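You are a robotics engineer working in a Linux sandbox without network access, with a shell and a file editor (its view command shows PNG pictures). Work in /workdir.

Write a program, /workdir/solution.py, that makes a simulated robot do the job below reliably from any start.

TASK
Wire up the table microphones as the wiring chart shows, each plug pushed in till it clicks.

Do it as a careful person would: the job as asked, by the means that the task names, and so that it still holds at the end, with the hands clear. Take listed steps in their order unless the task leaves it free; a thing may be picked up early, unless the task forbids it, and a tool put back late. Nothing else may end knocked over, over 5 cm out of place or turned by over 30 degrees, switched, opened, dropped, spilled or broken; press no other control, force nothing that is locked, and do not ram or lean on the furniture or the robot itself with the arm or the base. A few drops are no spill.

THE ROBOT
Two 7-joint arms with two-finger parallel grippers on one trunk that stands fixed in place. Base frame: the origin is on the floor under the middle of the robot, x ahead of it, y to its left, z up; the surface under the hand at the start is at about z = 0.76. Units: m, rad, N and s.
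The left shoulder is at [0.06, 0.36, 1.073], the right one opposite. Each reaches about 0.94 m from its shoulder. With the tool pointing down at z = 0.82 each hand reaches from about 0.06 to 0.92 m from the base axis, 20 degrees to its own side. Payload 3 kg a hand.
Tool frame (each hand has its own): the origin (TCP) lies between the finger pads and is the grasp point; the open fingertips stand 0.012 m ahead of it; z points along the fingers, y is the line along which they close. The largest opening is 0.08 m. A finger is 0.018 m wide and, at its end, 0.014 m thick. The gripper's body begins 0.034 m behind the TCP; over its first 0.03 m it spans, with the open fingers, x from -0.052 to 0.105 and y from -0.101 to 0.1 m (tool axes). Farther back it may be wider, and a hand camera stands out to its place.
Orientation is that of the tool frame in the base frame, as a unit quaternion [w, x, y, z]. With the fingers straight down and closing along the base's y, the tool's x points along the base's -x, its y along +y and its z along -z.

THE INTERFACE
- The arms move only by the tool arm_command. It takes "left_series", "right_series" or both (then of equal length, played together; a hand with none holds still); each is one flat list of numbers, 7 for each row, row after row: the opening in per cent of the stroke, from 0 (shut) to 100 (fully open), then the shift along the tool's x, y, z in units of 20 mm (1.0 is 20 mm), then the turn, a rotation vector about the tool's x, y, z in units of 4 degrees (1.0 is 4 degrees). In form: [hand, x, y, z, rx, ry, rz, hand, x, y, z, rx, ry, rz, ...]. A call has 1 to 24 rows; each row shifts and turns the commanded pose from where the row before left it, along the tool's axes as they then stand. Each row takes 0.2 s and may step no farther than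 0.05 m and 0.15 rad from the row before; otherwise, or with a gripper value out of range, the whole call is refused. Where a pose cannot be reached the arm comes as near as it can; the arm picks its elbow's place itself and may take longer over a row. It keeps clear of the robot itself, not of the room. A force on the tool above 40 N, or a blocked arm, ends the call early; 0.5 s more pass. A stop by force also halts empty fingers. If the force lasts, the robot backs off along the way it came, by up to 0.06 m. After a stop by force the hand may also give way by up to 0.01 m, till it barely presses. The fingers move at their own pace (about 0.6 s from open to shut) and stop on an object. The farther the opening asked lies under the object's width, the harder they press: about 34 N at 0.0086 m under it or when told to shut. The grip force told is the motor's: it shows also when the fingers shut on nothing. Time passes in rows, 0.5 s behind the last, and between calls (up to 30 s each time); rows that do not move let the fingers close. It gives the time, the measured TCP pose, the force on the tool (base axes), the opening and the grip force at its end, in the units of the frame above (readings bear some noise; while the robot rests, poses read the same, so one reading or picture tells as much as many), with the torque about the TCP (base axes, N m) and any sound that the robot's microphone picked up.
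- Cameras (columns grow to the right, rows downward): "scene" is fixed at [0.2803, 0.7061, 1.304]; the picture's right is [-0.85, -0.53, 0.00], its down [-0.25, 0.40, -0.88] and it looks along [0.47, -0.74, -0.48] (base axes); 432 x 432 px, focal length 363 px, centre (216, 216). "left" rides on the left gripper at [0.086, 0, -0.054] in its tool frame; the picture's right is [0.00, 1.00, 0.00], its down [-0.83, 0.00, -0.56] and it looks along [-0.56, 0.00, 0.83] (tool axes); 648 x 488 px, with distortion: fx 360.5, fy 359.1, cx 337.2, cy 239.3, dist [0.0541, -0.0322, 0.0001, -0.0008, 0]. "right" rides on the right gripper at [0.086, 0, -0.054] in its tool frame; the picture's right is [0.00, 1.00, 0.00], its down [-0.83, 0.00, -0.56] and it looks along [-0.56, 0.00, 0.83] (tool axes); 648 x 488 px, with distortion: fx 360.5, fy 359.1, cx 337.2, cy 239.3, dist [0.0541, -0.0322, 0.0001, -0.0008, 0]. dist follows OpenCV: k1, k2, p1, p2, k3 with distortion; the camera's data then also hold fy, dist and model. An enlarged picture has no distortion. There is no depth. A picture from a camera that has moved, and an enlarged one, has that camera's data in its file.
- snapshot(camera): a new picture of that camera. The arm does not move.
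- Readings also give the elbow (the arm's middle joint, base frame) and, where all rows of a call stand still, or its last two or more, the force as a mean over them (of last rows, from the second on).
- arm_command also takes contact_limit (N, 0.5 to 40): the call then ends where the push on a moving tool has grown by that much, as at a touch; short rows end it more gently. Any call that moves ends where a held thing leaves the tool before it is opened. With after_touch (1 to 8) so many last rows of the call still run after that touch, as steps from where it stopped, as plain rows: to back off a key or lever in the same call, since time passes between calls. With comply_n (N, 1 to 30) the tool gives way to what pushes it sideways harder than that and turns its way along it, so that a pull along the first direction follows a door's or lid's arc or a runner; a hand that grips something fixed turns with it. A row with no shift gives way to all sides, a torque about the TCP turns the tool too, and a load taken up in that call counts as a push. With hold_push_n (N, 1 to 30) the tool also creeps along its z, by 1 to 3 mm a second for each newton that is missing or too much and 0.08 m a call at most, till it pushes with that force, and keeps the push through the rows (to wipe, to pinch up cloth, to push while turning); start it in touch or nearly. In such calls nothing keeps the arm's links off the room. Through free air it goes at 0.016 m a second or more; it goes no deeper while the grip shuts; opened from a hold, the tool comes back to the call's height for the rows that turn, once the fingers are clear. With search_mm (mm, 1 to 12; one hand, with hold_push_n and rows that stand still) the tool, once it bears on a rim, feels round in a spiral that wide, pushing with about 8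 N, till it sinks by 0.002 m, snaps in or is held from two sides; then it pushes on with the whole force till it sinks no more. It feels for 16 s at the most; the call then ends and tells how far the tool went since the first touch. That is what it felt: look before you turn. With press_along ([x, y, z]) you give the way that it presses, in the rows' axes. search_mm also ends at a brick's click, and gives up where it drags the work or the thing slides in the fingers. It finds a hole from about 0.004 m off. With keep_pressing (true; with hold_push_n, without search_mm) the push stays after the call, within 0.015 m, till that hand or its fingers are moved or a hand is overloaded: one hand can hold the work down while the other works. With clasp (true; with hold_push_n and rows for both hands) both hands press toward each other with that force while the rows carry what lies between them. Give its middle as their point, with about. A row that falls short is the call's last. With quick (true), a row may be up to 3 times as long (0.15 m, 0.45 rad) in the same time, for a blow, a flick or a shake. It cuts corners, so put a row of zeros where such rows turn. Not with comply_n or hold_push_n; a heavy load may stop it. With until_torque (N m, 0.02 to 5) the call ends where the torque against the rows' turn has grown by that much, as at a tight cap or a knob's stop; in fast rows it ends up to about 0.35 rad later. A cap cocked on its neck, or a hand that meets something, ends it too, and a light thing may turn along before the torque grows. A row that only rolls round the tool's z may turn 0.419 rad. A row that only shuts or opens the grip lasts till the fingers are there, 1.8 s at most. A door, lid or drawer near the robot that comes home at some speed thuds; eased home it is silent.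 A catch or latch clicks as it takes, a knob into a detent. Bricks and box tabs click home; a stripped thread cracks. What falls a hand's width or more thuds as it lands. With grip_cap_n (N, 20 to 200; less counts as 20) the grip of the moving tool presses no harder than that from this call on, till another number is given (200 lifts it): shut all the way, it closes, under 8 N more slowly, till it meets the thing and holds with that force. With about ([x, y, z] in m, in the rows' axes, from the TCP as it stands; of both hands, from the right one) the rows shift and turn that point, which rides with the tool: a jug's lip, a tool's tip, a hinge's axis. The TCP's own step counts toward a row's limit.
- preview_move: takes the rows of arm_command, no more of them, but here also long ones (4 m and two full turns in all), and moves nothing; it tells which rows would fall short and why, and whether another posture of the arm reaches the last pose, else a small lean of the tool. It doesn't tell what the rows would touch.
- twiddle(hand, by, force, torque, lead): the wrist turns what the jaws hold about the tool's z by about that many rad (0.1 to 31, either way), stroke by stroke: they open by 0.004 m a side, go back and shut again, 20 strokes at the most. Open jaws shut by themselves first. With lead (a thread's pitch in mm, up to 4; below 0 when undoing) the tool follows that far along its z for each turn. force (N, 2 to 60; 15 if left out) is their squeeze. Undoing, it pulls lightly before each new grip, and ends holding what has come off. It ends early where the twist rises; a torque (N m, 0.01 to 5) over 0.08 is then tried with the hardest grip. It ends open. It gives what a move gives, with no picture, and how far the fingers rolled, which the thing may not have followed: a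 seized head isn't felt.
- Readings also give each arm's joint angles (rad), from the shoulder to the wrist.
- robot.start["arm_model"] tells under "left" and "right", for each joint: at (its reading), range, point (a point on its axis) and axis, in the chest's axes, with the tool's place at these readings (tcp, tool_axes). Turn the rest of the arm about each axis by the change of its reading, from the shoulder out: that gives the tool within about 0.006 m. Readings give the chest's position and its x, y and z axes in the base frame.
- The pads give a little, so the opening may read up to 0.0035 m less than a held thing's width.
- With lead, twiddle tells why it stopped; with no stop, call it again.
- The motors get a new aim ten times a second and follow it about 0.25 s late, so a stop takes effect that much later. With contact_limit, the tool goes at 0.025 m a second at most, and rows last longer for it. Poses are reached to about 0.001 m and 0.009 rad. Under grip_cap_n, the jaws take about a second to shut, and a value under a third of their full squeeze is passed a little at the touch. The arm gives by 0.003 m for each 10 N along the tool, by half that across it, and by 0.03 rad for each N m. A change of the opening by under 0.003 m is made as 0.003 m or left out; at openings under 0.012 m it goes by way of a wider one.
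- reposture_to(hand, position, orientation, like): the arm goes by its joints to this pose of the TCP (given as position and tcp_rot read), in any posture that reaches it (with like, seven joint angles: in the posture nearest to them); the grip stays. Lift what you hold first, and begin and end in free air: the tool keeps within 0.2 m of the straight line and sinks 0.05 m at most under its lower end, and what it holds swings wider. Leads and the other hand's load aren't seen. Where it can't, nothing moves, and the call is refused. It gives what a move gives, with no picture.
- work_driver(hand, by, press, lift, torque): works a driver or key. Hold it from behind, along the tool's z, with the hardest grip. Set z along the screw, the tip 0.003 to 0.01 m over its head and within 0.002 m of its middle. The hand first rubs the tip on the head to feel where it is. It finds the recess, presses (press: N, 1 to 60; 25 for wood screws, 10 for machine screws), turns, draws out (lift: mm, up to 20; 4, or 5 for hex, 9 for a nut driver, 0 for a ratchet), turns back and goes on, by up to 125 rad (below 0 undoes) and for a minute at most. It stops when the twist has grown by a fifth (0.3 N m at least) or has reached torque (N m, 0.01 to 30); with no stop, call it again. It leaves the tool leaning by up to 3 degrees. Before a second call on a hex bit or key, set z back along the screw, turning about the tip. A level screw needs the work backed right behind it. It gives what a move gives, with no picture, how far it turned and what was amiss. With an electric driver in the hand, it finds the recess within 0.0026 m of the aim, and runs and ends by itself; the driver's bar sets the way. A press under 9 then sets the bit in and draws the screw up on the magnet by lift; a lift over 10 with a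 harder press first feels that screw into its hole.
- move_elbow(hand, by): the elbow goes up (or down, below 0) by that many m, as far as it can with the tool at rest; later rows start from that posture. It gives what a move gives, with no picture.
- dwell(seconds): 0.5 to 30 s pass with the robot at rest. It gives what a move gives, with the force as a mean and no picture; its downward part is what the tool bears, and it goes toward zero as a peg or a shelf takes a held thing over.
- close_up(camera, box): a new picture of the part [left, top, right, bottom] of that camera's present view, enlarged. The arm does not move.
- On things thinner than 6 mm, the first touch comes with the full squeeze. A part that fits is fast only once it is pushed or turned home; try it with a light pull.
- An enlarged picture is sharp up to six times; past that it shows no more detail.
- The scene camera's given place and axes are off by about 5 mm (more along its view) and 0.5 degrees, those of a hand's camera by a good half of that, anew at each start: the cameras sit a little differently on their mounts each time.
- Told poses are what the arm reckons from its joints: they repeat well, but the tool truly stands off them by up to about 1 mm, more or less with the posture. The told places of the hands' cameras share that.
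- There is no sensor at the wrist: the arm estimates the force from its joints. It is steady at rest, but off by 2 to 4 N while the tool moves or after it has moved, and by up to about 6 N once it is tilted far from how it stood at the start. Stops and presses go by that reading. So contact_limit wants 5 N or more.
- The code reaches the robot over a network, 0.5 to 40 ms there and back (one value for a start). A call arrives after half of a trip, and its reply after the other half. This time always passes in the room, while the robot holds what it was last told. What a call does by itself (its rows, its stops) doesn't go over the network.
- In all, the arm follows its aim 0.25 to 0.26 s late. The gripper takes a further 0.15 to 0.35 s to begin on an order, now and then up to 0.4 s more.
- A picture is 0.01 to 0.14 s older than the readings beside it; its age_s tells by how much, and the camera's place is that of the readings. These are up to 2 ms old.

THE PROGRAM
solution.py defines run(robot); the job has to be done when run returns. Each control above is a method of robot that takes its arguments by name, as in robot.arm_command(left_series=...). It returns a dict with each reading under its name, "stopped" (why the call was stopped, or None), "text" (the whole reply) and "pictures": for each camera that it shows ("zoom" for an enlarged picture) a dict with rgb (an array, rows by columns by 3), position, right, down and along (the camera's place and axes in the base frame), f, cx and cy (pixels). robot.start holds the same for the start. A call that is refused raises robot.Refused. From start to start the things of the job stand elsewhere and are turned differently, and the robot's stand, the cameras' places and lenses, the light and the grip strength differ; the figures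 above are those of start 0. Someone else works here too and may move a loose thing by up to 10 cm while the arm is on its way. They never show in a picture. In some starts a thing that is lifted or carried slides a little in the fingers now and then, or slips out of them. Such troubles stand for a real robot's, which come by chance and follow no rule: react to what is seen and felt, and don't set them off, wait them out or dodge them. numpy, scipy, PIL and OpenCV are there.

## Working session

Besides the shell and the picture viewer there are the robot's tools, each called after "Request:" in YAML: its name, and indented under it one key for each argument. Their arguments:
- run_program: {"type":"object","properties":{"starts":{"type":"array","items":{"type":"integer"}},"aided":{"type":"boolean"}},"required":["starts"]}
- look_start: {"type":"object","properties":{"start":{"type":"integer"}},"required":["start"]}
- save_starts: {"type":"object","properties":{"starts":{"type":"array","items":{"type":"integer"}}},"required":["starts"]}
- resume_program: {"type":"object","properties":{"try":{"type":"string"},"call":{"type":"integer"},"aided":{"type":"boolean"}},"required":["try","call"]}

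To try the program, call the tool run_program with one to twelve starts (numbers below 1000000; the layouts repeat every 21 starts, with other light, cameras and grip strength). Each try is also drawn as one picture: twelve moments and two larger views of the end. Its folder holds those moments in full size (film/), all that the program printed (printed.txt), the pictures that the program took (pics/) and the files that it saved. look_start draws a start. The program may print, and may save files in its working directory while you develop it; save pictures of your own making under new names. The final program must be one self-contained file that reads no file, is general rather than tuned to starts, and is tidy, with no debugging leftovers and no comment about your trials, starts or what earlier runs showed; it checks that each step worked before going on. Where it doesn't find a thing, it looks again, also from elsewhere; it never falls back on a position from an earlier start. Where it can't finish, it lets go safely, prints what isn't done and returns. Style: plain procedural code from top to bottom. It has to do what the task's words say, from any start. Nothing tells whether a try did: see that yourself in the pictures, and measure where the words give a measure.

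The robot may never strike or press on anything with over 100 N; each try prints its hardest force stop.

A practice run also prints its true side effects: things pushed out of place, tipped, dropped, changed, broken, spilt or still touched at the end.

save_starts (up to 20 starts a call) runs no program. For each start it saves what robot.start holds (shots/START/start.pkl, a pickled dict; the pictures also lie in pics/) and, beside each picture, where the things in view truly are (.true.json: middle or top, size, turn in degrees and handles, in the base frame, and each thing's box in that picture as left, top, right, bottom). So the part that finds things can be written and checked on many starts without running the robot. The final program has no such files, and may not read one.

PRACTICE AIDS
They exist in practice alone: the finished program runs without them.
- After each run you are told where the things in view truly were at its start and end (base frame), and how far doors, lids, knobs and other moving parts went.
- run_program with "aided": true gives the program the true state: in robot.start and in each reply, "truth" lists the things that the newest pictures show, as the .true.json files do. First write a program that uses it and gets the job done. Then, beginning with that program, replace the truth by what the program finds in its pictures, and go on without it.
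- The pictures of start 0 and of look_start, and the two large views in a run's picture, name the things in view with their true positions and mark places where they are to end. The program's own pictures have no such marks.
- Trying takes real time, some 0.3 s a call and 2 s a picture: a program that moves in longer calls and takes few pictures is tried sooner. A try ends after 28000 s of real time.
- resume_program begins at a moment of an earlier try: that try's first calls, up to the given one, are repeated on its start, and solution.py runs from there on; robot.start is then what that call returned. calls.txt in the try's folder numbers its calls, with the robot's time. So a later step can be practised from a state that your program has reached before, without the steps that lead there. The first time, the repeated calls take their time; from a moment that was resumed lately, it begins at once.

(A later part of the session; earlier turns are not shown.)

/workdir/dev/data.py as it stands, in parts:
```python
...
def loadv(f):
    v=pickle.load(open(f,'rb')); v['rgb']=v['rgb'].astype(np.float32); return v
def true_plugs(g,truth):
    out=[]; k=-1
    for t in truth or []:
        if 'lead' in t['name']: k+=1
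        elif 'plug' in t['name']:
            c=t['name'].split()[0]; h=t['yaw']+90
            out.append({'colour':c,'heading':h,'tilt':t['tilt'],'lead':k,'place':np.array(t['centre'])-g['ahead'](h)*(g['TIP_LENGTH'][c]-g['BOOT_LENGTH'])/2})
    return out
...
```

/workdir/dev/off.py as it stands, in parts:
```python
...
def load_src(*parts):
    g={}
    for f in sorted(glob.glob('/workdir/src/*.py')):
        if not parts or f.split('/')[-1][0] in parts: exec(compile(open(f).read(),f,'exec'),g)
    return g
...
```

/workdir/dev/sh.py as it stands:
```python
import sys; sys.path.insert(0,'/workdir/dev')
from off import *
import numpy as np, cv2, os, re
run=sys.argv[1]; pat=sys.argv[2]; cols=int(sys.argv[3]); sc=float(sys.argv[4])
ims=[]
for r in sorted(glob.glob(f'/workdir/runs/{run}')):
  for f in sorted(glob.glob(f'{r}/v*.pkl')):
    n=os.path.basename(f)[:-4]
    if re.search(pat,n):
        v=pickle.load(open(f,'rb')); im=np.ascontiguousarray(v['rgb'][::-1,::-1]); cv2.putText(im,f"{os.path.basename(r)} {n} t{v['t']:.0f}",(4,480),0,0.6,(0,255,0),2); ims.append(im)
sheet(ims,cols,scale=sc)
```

View /workdir/v/a.png

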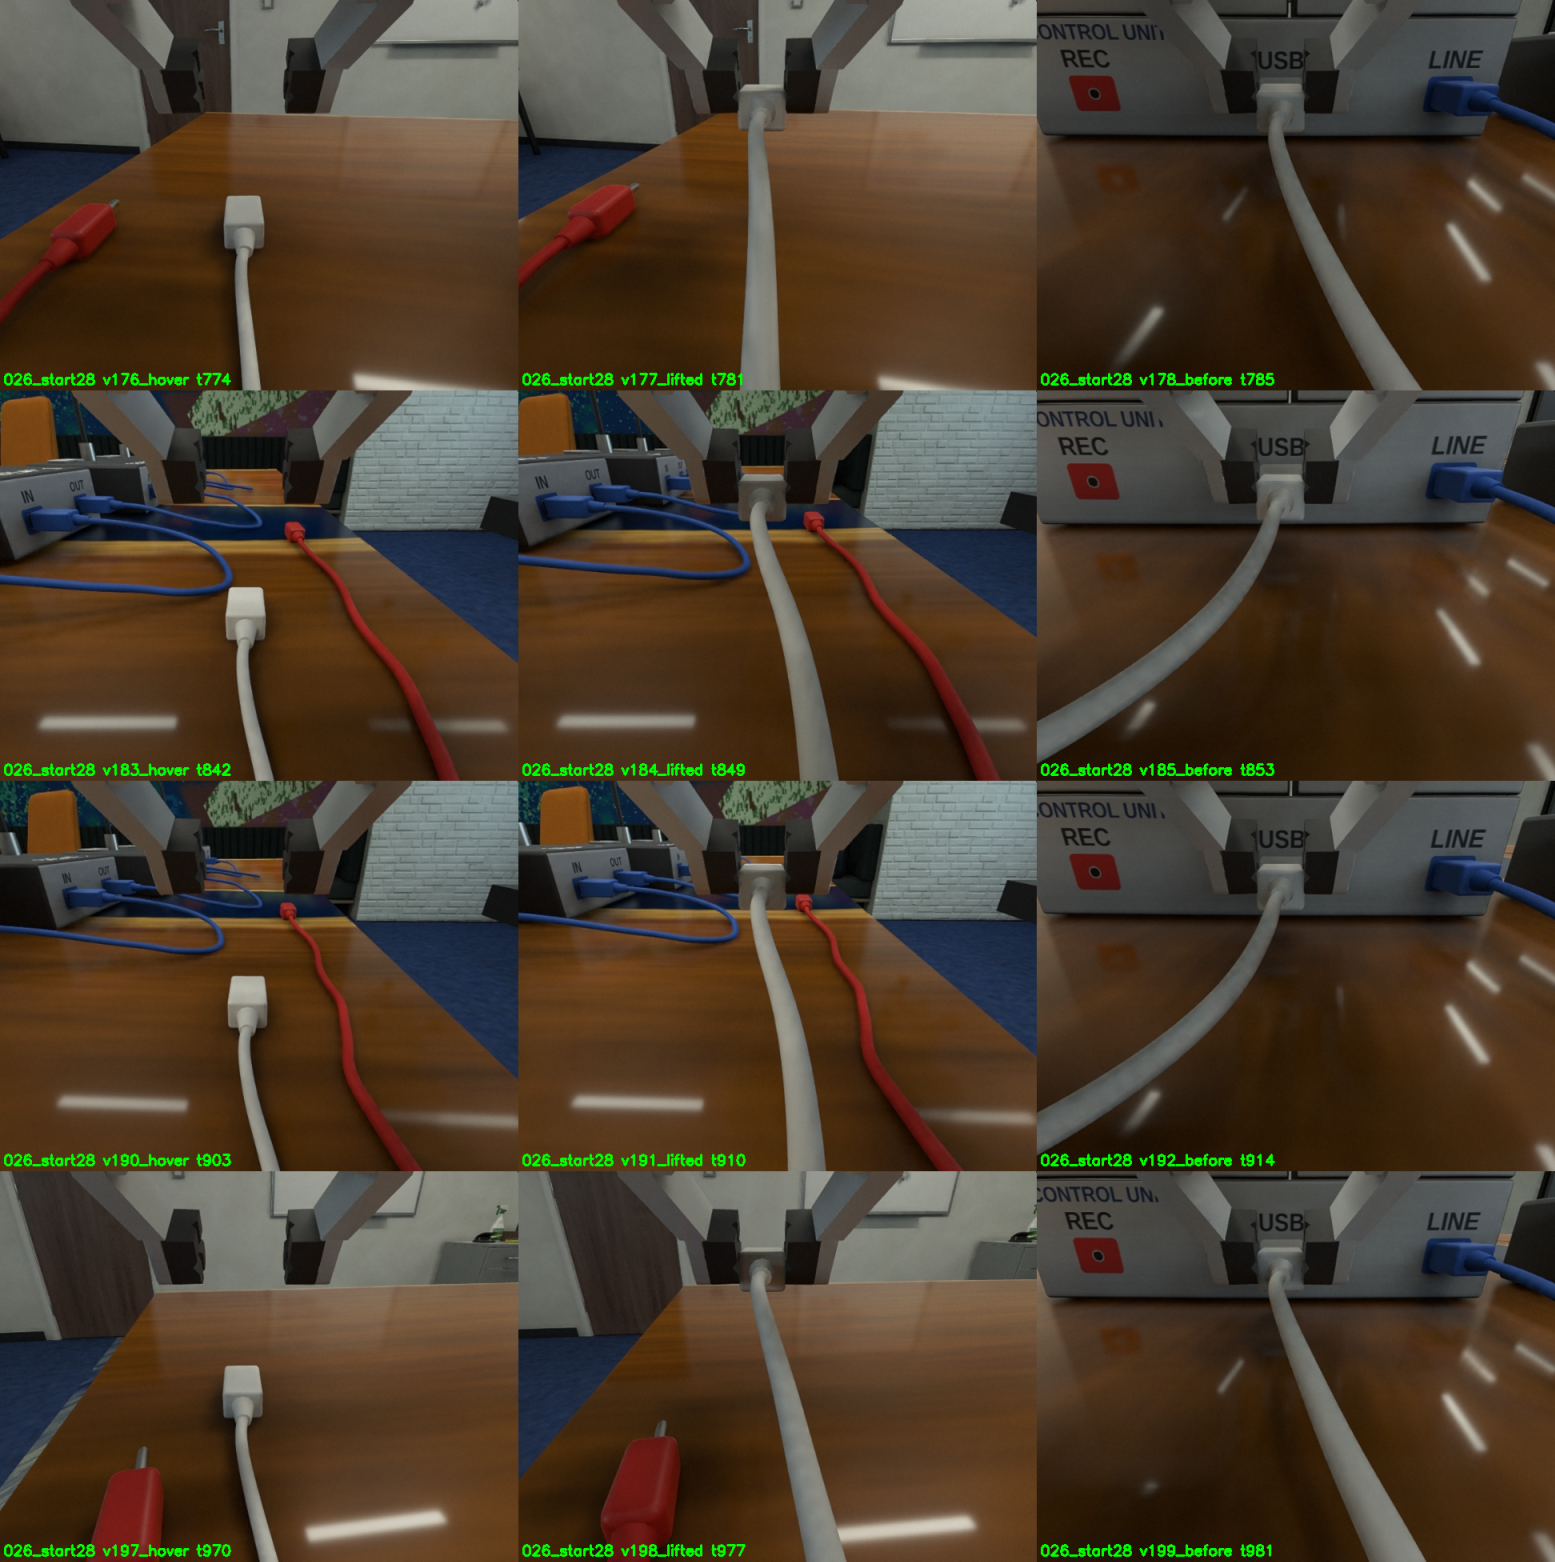

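```bash
cd /workdir; cat > dev/t_held.py <<'E'
import sys; sys.path.insert(0,'/workdir/dev')
from data import *
g=load_src('a','b','c','d')
for r in sorted(glob.glob(f'/workdir/runs/{sys.argv[1]}')):
  for f in sorted(glob.glob(r+'/v*_before.pkl')):
    v=loadv(f); T=true_plugs(g,v['truth']); h=v['held']; p,A=v['tool']; est=p+A@h['middle']; H=g['heading_of'](A[:,1])-90
    if not T: continue
    t=min(T,key=lambda t:np.linalg.norm(t['place']-est)); M=g['level_axes'](H)
    if np.linalg.norm(t['place']-est)>0.02: continue
    U=[u for u in v['truth'] if 'plug' not in u['name'] and 'lead' not in u['name']]
    un=min(v['units'].values(),key=lambda u:np.linalg.norm(u['place']-est))
    tu=min(U,key=lambda u:np.linalg.norm((np.array(u['centre'])-un['place'])[:2]-[.06,0])) if U else None
    print(f[18:-11],h['colour'][0],round(h['tilt']),np.round(1000*(t['place']-est)@M,1),'yaw',round(g['wrap'](t['heading']-H)),'tilt',t['tilt'],'|',tu and (tu['name'][:12],np.round(1000*(np.array(tu['centre'])-un['place'])@M)[:2],round(g['wrap'](tu['yaw']-un['heading']),1)))
E
python3 dev/t_held.py '026*'; python3 dev/sh.py '026_start32' 'v0(21|26|56|113|114|170|171|174)_|v1(13|14|16|69|70|71)_' 3 0.8
```

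```text
start24/v011 b 20 [-0.1  0.2  0.3] yaw 0 tilt 90 | ('seat one mic', array([111.,   0.]), np.float64(-90.1))
start24/v078 b 20 [-1.3 -0.3  0.5] yaw 1 tilt 91 | ('seat one mic', array([112.,  -2.]), np.float64(-90.3))
start24/v094 b 10 [ 0.  -0.9  0.4] yaw -1 tilt 90 | None
start24/v103 b 20 [-1.   0.1 -0.1] yaw 0 tilt 90 | None
start24/v170 b 20 [ 0.6 -0.3 -0.2] yaw 0 tilt 90 | None
start24/v179 b 20 [ 0.1 -0.   1. ] yaw 1 tilt 90 | None
start24/v197 w 30 [ 1.1 -0.1  0.5] yaw 1 tilt 90 | None
start24/v204 w 20 [ 0.9 -0.4  0.4] yaw 0 tilt 91 | None
start24/v211 r 30 [ 1.5 -0.4 -0.5] yaw 1 tilt 90 | None
start24/v218 r 20 [ 3.3  0.  -0.2] yaw 0 tilt 90 | None
start24/v225 r 20 [ 0.9  0.5 -0.3] yaw 0 tilt 90 | None
start28/v011 b 10 [ 0.1 -0.2 -0.6] yaw -1 tilt 90 | None
start28/v020 b 30 [-1.3 -0.1  0. ] yaw 1 tilt 90 | None
start28/v027 b 20 [ 0.3 -0.1  0.4] yaw 0 tilt 90 | None
start28/v036 b 20 [-0.2 -0.5 -0.3] yaw -1 tilt 90 | None
start28/v050 b 20 [-1.   0.4  0.1] yaw 1 tilt 90 | None
start28/v074 b 20 [-0.4 -0.  -0. ] yaw 0 tilt 91 | None
start28/v178 w 30 [-1.3  0.9 -0.3] yaw 1 tilt 92 | None
start28/v185 w 30 [-1.4  0.7 -0.3] yaw 0 tilt 90 | None
start28/v192 w 30 [-0.9 -0.  -0.2] yaw 0 tilt 90 | None
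start28/v199 w 30 [-1.9 -0.  -0. ] yaw 1 tilt 90 | None
start28/v206 w 20 [-1.5  0.2  0.2] yaw -1 tilt 89 | None
start28/v213 r 30 [ 0.7  0.9 -0.1] yaw 0 tilt 90 | None
start28/v220 r 20 [ 0.7  0.4 -0.1] yaw 0 tilt 90 | None
start32/v016 b 30 [ 1.3 -0.2 -0. ] yaw 0 tilt 90 | None
start32/v061 b 20 [ 0.   0.1 -0.5] yaw 0 tilt 90 | None
start32/v070 b 20 [-0.3 -0.2 -0.3] yaw 0 tilt 90 | None
start32/v102 b 20 [0.6 0.5 0.4] yaw 1 tilt 90 | None
start32/v113 b 19 [ 0.2 -0.5 -0. ] yaw 1 tilt 90 | None
start32/v142 w 30 [ 0.5  0.  -0.1] yaw 0 tilt 90 | None
start32/v149 w 30 [ 3.7 -0.3  2.3] yaw 0 tilt 102 | None
start32/v161 w 30 [ 1.3 -0.2 -0.1] yaw 1 tilt 90 | None
start32/v168 w 21 [-0.4  0.3  0.5] yaw 0 tilt 91 | None
start32/v187 r 30 [ 3.6  0.  -0.7] yaw 1 tilt 90 | None
start32/v194 r 20 [-2.3  0.5  0.3] yaw -1 tilt 91 | None
```

View /workdir/v/a.png

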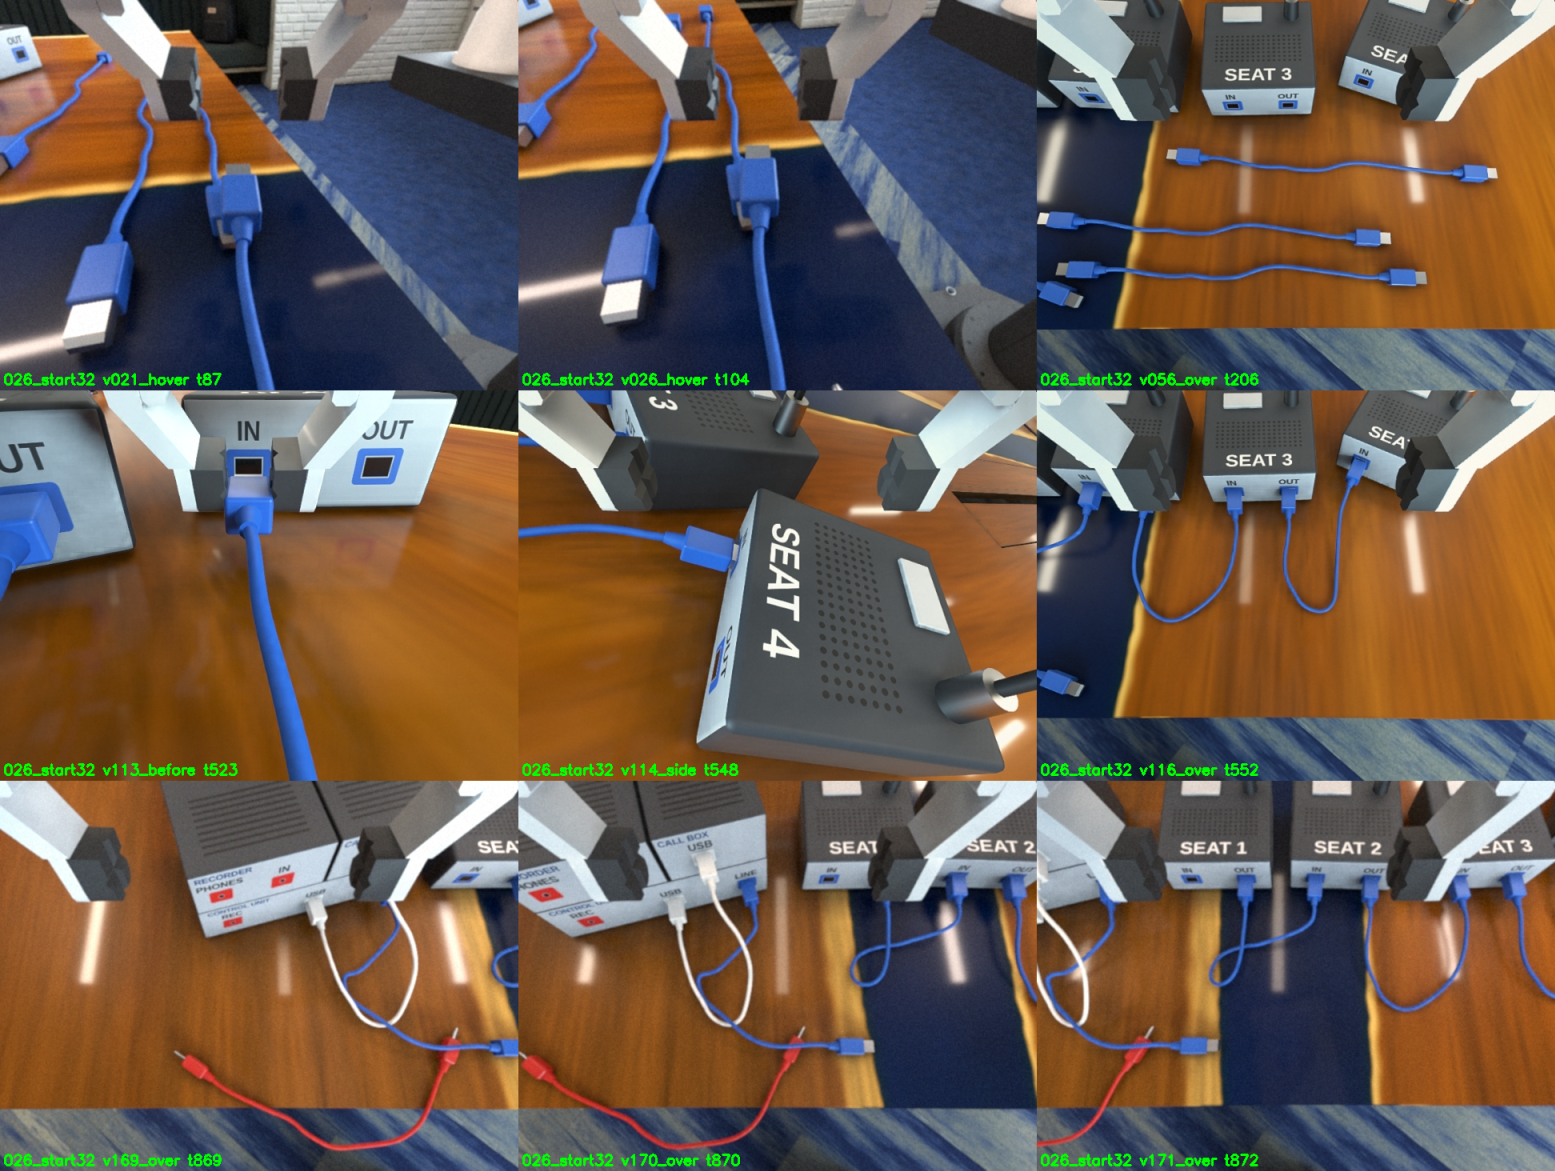

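```bash
cd /workdir
cat > dev/t_side.py <<'E'
import sys; sys.path.insert(0,'/workdir/dev')
from data import *
g=load_src('a','b','c','d')
for r in sorted(glob.glob(f'/workdir/runs/{sys.argv[1]}')):
  for f in sorted(glob.glob(r+'/v*_side.pkl')):
    v=loadv(f); g['state']['units']=v['units']; p,A=v['tool']
    name=min([s for u in v['units'].values() for s in u['sockets']],key=lambda s:np.linalg.norm((g['plug_in'](s)['place']-p)[:2]))
    P=g['plug_in'](name,0.004); M=g['level_axes'](P['heading'])
    q=g['fit_plug'](v,P,(0.012,0.006,0,10,0)); q2=g['fit_plug'](v,q,(0.002,0.003,0.002,5,6))
    T=[t for t in true_plugs(g,v['truth']) if np.linalg.norm(t['place']-P['place'])<0.03]
    d=lambda q:f"{np.round(1000*(q['place']-P['place'])@M,1)} h{g['wrap'](q['heading']-P['heading']):.0f}"
    print(f[23:-9],name[5:],d(q),f"{q['fit']:.2f} |",d(q2),f"p{q2['pitch']:.0f} |",(d(T[0]),T[0]['tilt']) if T else '')
E
python3 dev/t_side.py '026*'
```

```text
24/v012 1 IN [-3.   2.5  0. ] h-5 0.55 | [-2.8  4.  -2. ] h-6 p1 | ('[-3.1  1.6  0. ] h-5', 90)
24/v014 1 IN [-3.4  1.4  0. ] h-8 0.50 | [-3.2  2.7 -2. ] h-8 p3 | ('[-3.1  2.7  0. ] h-6', 90)
24/v016 1 IN [-2.7  2.1  0. ] h-8 0.50 | [-2.5  3.6 -2. ] h-8 p3 | ('[-3.1  2.7  0. ] h-6', 90)
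24/v079 1 OUT [-2.8 -0.7  0. ] h1 0.51 | [-2.6  0.5 -2. ] h0 p1 | ('[-2.7 -0.7  0. ] h1', 90)
24/v081 1 OUT [ 3.3 -1.1  0. ] h-3 0.49 | [ 3.4 -0.  -2. ] h-4 p-0 | ('[ 3.3 -0.6  1. ] h-2', 88)
24/v095 2 IN [0.9 1.6 0. ] h-2 0.47 | [ 1.   3.3 -2. ] h-2 p0 | ('[1.8 1.4 0. ] h-1', 89)
24/v104 2 OUT [-6.1 -0.9  0. ] h5 0.53 | [-6.   0.2 -2. ] h4 p1 | ('[-5.6 -1.9  0. ] h5', 90)
24/v106 2 OUT [-5.8 -1.5  0. ] h8 0.54 | [-5.7 -0.4 -2. ] h9 p-1 | ('[-5.6 -3.   0. ] h7', 91)
24/v108 2 OUT [-6.4 -4.   0. ] h10 0.47 | [-6.1 -3.1 -2. ] h12 p1 | ('[-5.7 -5.1 -1. ] h12', 92)
24/v171 4 IN [-3.5  0.2  0. ] h-2 0.53 | [-3.3  1.7 -2. ] h-3 p2 | ('[-3.7  0.7  0. ] h-1', 90)
24/v180 3 OUT [-2.2 -0.2  0. ] h0 0.55 | [-2.   0.9 -2. ] h-0 p1 | ('[-2.4 -0.   0. ] h1', 90)
28/v012 1 IN [-1.9  0.4  0. ] h-1 0.50 | [-1.6  2.  -2. ] h-2 p2 | ('[-1.9  0.4  0. ] h-1', 90)
28/v028 1 OUT [-3.7 -1.3  0. ] h3 0.54 | [-3.6 -0.1 -2. ] h3 p1 | ('[-4.1 -1.4  0. ] h3', 90)
28/v037 2 IN [-1.5  1.   0. ] h-1 0.49 | [-1.3  2.5 -2. ] h-1 p0 | ('[-1.2 -0.1  0. ] h-0', 90)
28/v051 3 IN [-3.4 -1.8  0. ] h5 0.53 | [-3.4 -0.1 -2. ] h6 p-1 | ('[-2.9 -2.4  0. ] h6', 90)
28/v053 3 IN [11.8  3.8  0. ] h-2 0.51 | [12.1  5.4 -2. ] h1 p-4 | ('[11.8  2.7  1. ] h-0', 88)
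28/v075 2 OUT [-2.9 -1.4  0. ] h6 0.49 | [-2.9 -0.4 -2. ] h6 p-0 | ('[-2.6 -1.8 -1. ] h6', 91)
28/v077 2 OUT [-2.7 -2.   0. ] h7 0.52 | [-2.6 -0.9 -2. ] h8 p-1 | ('[-2.6 -2.9  0. ] h7', 90)
28/v079 2 OUT [-2.7 -1.8  0. ] h7 0.53 | [-2.6 -0.7 -2. ] h8 p-2 | ('[-2.6 -2.9  0. ] h8', 89)
28/v112 4 IN [-3.7  3.   0. ] h-6 0.48 | [-3.5  4.5 -2. ] h-8 p2 | 
28/v114 4 IN [-3.   4.4  0. ] h-10 0.46 | [-2.7  5.8 -2. ] h-10 p2 | 
28/v116 4 IN [-3.3  4.4  0. ] h-9 0.46 | [-3.1  5.8 -2. ] h-10 p1 | 
32/v062 2 IN [-2.2 -1.7  0. ] h3 0.50 | [-2.  -0.2 -2. ] h2 p1 | ('[-1.7 -1.4  0. ] h3', 90)
32/v071 1 OUT [-1.7  0.1  0. ] h-0 0.51 | [-1.7  0.8 -1.3] h-0 p0 | ('[-1.4  0.2  0. ] h-0', 89)
32/v080 2 OUT [-1.   0.1  0. ] h-0 0.55 | [-0.8  1.1 -2. ] h-1 p0 | 
32/v089 3 IN [-1.3 -0.6  0. ] h-2 0.51 | [-1.2  0.6 -2. ] h-2 p2 | 
32/v103 3 OUT [-1.6 -0.4  0. ] h-0 0.56 | [-1.5  0.6 -2. ] h-1 p1 | ('[-1.5  0.   0. ] h1', 89)
32/v105 3 OUT [3.5 0.4 0. ] h-2 0.56 | [ 3.7  1.4 -2. ] h-2 p1 | ('[3.5 0.1 0. ] h-1', 89)
32/v114 4 IN [2.2 3.3 0. ] h9 0.12 | [3.8 5.8 0.6] h14 p6 | ('[11.   9.1  1. ] h-1', 88)
```

```bash
cd /workdir && wc -l src/*.py dev/*.py && cat dev/mk.sh && cat src/a_base.py src/b_camera.py
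```

```text
   151 src/a_base.py
   103 src/b_camera.py
   142 src/c_units.py
   209 src/d_leads.py
   109 src/e_moves.py
   210 src/f_plug.py
   208 src/g_plan.py
     8 dev/charts.py
    30 dev/data.py
    27 dev/dbg.py
    22 dev/e1.py
    23 dev/e2.py
    17 dev/e3.py
    34 dev/e4.py
    15 dev/e4lib.py
    16 dev/e5.py
     9 dev/e6.py
     8 dev/e7.py
    17 dev/e8.py
    35 dev/f1.py
    51 dev/f2.py
    12 dev/f3.py
    21 dev/g1.py
    44 dev/g2.py
    31 dev/g3.py
    31 dev/lg.py
    59 dev/lib0.py
    12 dev/lib1.py
    12 dev/mont.py
    22 dev/off.py
    21 dev/ortho.py
    26 dev/p1.py
    43 dev/p10.py
     9 dev/p11.py
    14 dev/p2.py
    48 dev/p3.py
    16 dev/p4.py
    21 dev/p5.py
    30 dev/p6.py
    26 dev/p7.py
    93 dev/p8.py
    27 dev/p9.py
    11 dev/sh.py
    18 dev/t_false.py
    13 dev/t_held.py
    11 dev/t_hover.py
    17 dev/t_leads.py
    14 dev/t_lev.py
    15 dev/t_ortho.py
    18 dev/t_plan.py
    25 dev/t_room.py
    12 dev/t_side.py
    18 dev/t_u2.py
    23 dev/t_units.py
  2257 total
#!/bin/bash
cd /workdir; cat src/*.py dev/dbg.py "$@" > solution.py; python3 -m py_compile solution.py
"""Wires up the table microphones.

Headings are in degrees about the vertical (0 is straight ahead).  A hand's tilt is how far its
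fingers lean toward its heading; its camera is on the side that it leans away from.
"""
import cv2
import numpy as np
from scipy import ndimage
from scipy.optimize import least_squares
from scipy.spatial.transform import Rotation

TABLE_Z = 0.760
UP = np.array([0.0, 0.0, 1.0])
SIDE = {'left': 1, 'right': -1}
SHOULDER = {'left': np.array([0.06, 0.36, 1.073]), 'right': np.array([0.06, -0.36, 1.073])}

state = {}


# ---------------------------------------------------------------- geometry

def ahead(heading):
    a = np.radians(heading)
    return np.array([np.cos(a), np.sin(a), 0.0])


def leftward(heading):
    return ahead(heading + 90)


def wrap(angle):
    return (angle + 180) % 360 - 180


def heading_of(vector):
    return np.degrees(np.arctan2(vector[1], vector[0]))


def at_height(point, z):
    return np.array([point[0], point[1], z])


def tool_axes(heading, tilt, roll=0.0):
    return Rotation.from_euler('ZXY', [heading, roll, 180 - tilt], degrees=True).as_matrix()


def level_axes(heading):
    return np.column_stack([ahead(heading), leftward(heading), UP])


# ---------------------------------------------------------------- the arms

def call(name, **arguments):
    reply = getattr(state['robot'], name)(**arguments)
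    state['now'] = {**state['now'], **reply}
    return reply


def tool_pose(hand):
    w, x, y, z = state['now'][hand + '_tcp_rot']
    return np.array(state['now'][hand + '_position'], float), Rotation.from_quat([x, y, z, w]).as_matrix()


def wrist_middle(hand, point):
    return heading_of(point - SHOULDER[hand]) - 44 * SIDE[hand]


def wrist_heading(hand, point, heading):
    """The heading, give or take whole turns, that lies nearest the middle of the wrist's range."""
    return wrist_middle(hand, point) + wrap(heading - wrist_middle(hand, point))


def reaches(hand, point, heading, tilt, roll=0.0):
    pointing = tool_axes(heading, tilt, roll)[:, 2]
    wrist = point - 0.207 * pointing - SHOULDER[hand]
    stretch = np.hypot(wrist @ pointing, np.linalg.norm(np.cross(wrist, pointing)) - 0.088)
    return stretch < 0.695 and abs(wrap(heading - wrist_middle(hand, point))) < 158


def stance(hand):
    """Place, heading, tilt and roll of a hand."""
    point, axes = tool_pose(hand)
    heading = heading_of(axes[:, 1]) - 90
    heading = state['heading'][hand] + wrap(heading - state['heading'][hand])
    tilt = np.arctan2(axes[:, 2] @ ahead(heading), -axes[:, 0] @ ahead(heading))
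    return point, heading, np.degrees(tilt), np.degrees(np.arcsin(axes[2, 1]))


def row_between(opening, begin, end):
    axes = tool_axes(*begin[1:])
    turn = Rotation.from_matrix(axes.T @ tool_axes(*end[1:])).as_rotvec(degrees=True)
    return [opening / 0.0008, *(axes.T @ (end[0] - begin[0]) / 0.02), *(turn / 4)]


def between(begin, end, share):
    return tuple(a + (b - a) * share for a, b in zip(begin, end))


def play(hand, rows, **options):
    for first in range(0, len(rows), 22):
        series = [float(value) for row in rows[first:first + 22] for value in row]
        reply = call('arm_command', **{hand + '_series': series}, **options)
        state['heading'][hand] = stance(hand)[1]
        if reply['stopped']:
            dbg('   stopped', hand, reply['stopped'][:150], stance(hand))
            break
    return reply


def go(hand, stances, step=0.045, **options):
    """Moves a hand through stances; where one has no roll, the fingertips are level."""
    way = [stance(hand)]
    for end in stances:
        begin, end = way[-1], (*end, 0.0)[:4]
        turn = np.linalg.norm(np.subtract(end[1:], begin[1:]))
        count = max(1, int(np.ceil(max(np.linalg.norm(end[0] - begin[0]) / step, turn / 7.5))))
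        way += [between(begin, end, (k + 1) / count) for k in range(count)]
    return play(hand, [row_between(state['opening'][hand], *ends) for ends in zip(way, way[1:])], **options)


def shift(hand, by, step=0.02, **options):
    point, *angles = stance(hand)
    return go(hand, [(point + by, *angles)], step, **options)


def settle(hand, point, *angles):
    """Corrects the hand till it stands as asked; tells whether it came near."""
    for _ in range(3):
        if np.linalg.norm(stance(hand)[0] - point) > 0.0004:
            go(hand, [(point, *angles)], 0.015)
    return np.linalg.norm(stance(hand)[0] - point) < 0.002


def set_fingers(hand, opening):
    state['opening'][hand] = opening
    return play(hand, [[opening / 0.0008, 0, 0, 0, 0, 0, 0]])


def force_on(hand):
    return np.array(state['now'][hand + '_force'], float)


def clicked(reply):
    return any(line.startswith('heard') and 'snap' in line for line in reply['text'].split('\n'))


def start(robot):
    state.update(robot=robot, now=dict(robot.start), heading={hand: 0.0 for hand in SIDE}, working=None,
                 opening={hand: 0.08 for hand in SIDE}, mount={hand: CAMERA_MOUNT for hand in SIDE},
                 wired=[], failed=[])
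    state['first view'] = {hand: make_view(hand, robot.start['pictures'][hand]) for hand in SIDE}


# ---------------------------------------------------------------- the hand cameras

CAMERA_MOUNT = np.array([0.086, 0.0, -0.054])
PAD_REAR_X, PAD_FRONT_X, PAD_TIP_Z, PAD_TOP_Z, PAD_DEPTH = 0.0112, -0.0055, 0.0086, -0.0073, 0.0081


def make_view(hand, picture):
    point, axes = tool_pose(hand)
    return {'rgb': picture['rgb'].astype(np.float32), 'tool': (point, axes),
            'origin': point + axes @ state['mount'][hand],
            'axes': np.array([picture['right'], picture['down'], picture['along']], float),
            'focal': np.array([picture['f'], picture.get('fy', picture['f'])]),
            'centre': np.array([picture['cx'], picture['cy']]) - 0.5,
            'dist': np.array(picture.get('dist', np.zeros(5)), float),
            'opening': state['now'][hand + '_opening'], 'hand': hand}


def look(hand):
    return make_view(hand, call('snapshot', camera=hand)['pictures'][hand])


def project(view, points):
    """Pixels of points; those behind the camera or far to its side land outside the picture."""
    local = (points - view['origin']) @ view['axes'].T
    depth = np.maximum(local[..., 2], 1e-4)
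    x, y = np.clip(local[..., 0] / depth, -1.3, 1.3), np.clip(local[..., 1] / depth, -1.0, 1.0)
    k1, k2, p1, p2, k3 = view['dist']
    r2 = np.minimum(x * x + y * y, 1.6)
    gain = 1 + r2 * (k1 + r2 * (k2 + r2 * k3))
    bent = np.stack([x * gain + 2 * p1 * x * y + p2 * (r2 + 2 * x * x),
                     y * gain + 2 * p2 * x * y + p1 * (r2 + 2 * y * y)], -1)
    return view['centre'] + view['focal'] * bent


def sample(image, pixels):
    flat = np.asarray(pixels, np.float32).reshape(-1, 2)
    padded = np.vstack([flat, np.zeros((-len(flat) % 512, 2), np.float32)]).reshape(-1, 512, 2)
    values = cv2.remap(image, padded, None, cv2.INTER_LINEAR, borderMode=cv2.BORDER_REPLICATE)
    return values.reshape((-1,) + image.shape[2:])[:len(flat)].reshape(pixels.shape[:-1] + image.shape[2:])


def blur(image, sigma):
    return cv2.GaussianBlur(np.asarray(image, np.float32), (0, 0), sigma)


def clear_of_fingers(view):
    """1 where the picture shows the room, 0 on its rim and on the hand's own fingers."""
    point, axes = view['tool']
    free = np.zeros(view['rgb'].shape[:2], np.uint8)
    free[2:-2, 2:-2] = 1
    for side in (-1, 1):
        corners = np.array([[x, side * (view['opening'] / 2 + y), z] for x in (-0.011, 0.013)
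                            for y, z in ((-0.002, 0.011), (0.016, 0.011), (-0.002, -0.012), (0.03, -0.04), (0.02, -0.01))])
        cv2.fillConvexPoly(free, cv2.convexHull(project(view, point + corners @ axes.T).astype(np.int32)), 0)
    return free.astype(np.float32)


def mount_seen_in(view):
    """Where the camera sits on the hand, from the edges of the finger pads in its picture."""
    point, axes = view['tool']
    half = view['opening'] / 2
    ends = np.array([edge for s in (-1, 1) for edge in (
        [(PAD_REAR_X, s * (half + PAD_DEPTH), PAD_TOP_Z + 0.002), (PAD_REAR_X - 0.001, s * (half + PAD_DEPTH), PAD_TIP_Z - 0.002)],
        [(PAD_REAR_X - 0.001, s * (half + 0.002), PAD_TIP_Z), (PAD_REAR_X - 0.001, s * (half + 0.007), PAD_TIP_Z)],
        [(PAD_FRONT_X, s * (half + 0.001), PAD_TOP_Z), (PAD_FRONT_X, s * (half + 0.005), PAD_TOP_Z)])])
    share = np.linspace(0, 1, 8)[None, :, None]
    edges = point + (ends[:, :1] * (1 - share) + ends[:, 1:] * share) @ axes.T
    pixels = project(view, edges)
    run = pixels[:, -1] - pixels[:, 0]
    normal = np.stack([-run[:, 1], run[:, 0]], 1) / np.linalg.norm(run, axis=1)[:, None]
    pads = project(view, point + np.repeat([[0, -half - 0.004, 0.002], [0, half + 0.004, 0.002]], 3, 0) @ axes.T)
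    normal *= np.sign(((pixels.mean(1) - pads) * normal).sum(1))[:, None]

    image = blur(view['rgb'], 1.0)
    steps = np.arange(-0.0105, 0.0106, 0.00075)
    offsets = np.stack(np.meshgrid(steps, steps, steps), -1).reshape(-1, 3)
    tried = project(view, edges - offsets[:, None, None])
    levels = np.log(image + 8)
    step = sample(levels, tried + 2.5 * normal[:, None]) - sample(levels, tried - 2.5 * normal[:, None])
    contrast = np.minimum(np.linalg.norm(step, axis=-1), 1.0)
    contrast[:, [0, 3]] = 2 * np.clip(step[:, [0, 3]].mean(-1), 0, 1)
    offset = offsets[np.argmax(contrast.mean((1, 2)) - 0.002 * ((offsets / 0.003) ** 2).sum(1))]

    for span in (5.0, 3.5):
        pixels = project(view, edges - offset)
        across = np.arange(-span, span + 0.01, 0.25)
        profile = sample(image, pixels[:, None] + across[:, None, None] * normal[:, None, None]).mean(2)
        slope = np.linalg.norm(profile[:, 8:] - profile[:, :-8], axis=-1) + 1e-3
        crest = np.maximum(slope - 0.7 * slope.max(1, keepdims=True), 0)
        found = pixels.mean(1) + normal * ((crest * across[4:-4]).sum(1) / crest.sum(1))[:, None]
        weight = np.minimum(slope.max(1) / 15, 1)
        offset = least_squares(lambda x: ((project(view, edges - x).mean(1) - found) * normal).sum(1) * weight,
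                               offset, x_scale=1e-3, loss='soft_l1', f_scale=0.7).x
    return axes.T @ (view['origin'] + offset - point)


def calibrate(hand, views):
    """Sets the camera's place on the hand from these pictures, and corrects them too."""
    state['mount'][hand] = np.median([mount_seen_in(view) for view in views], axis=0)
    for view in views:
        view['origin'] = view['tool'][0] + view['tool'][1] @ state['mount'][hand]
```

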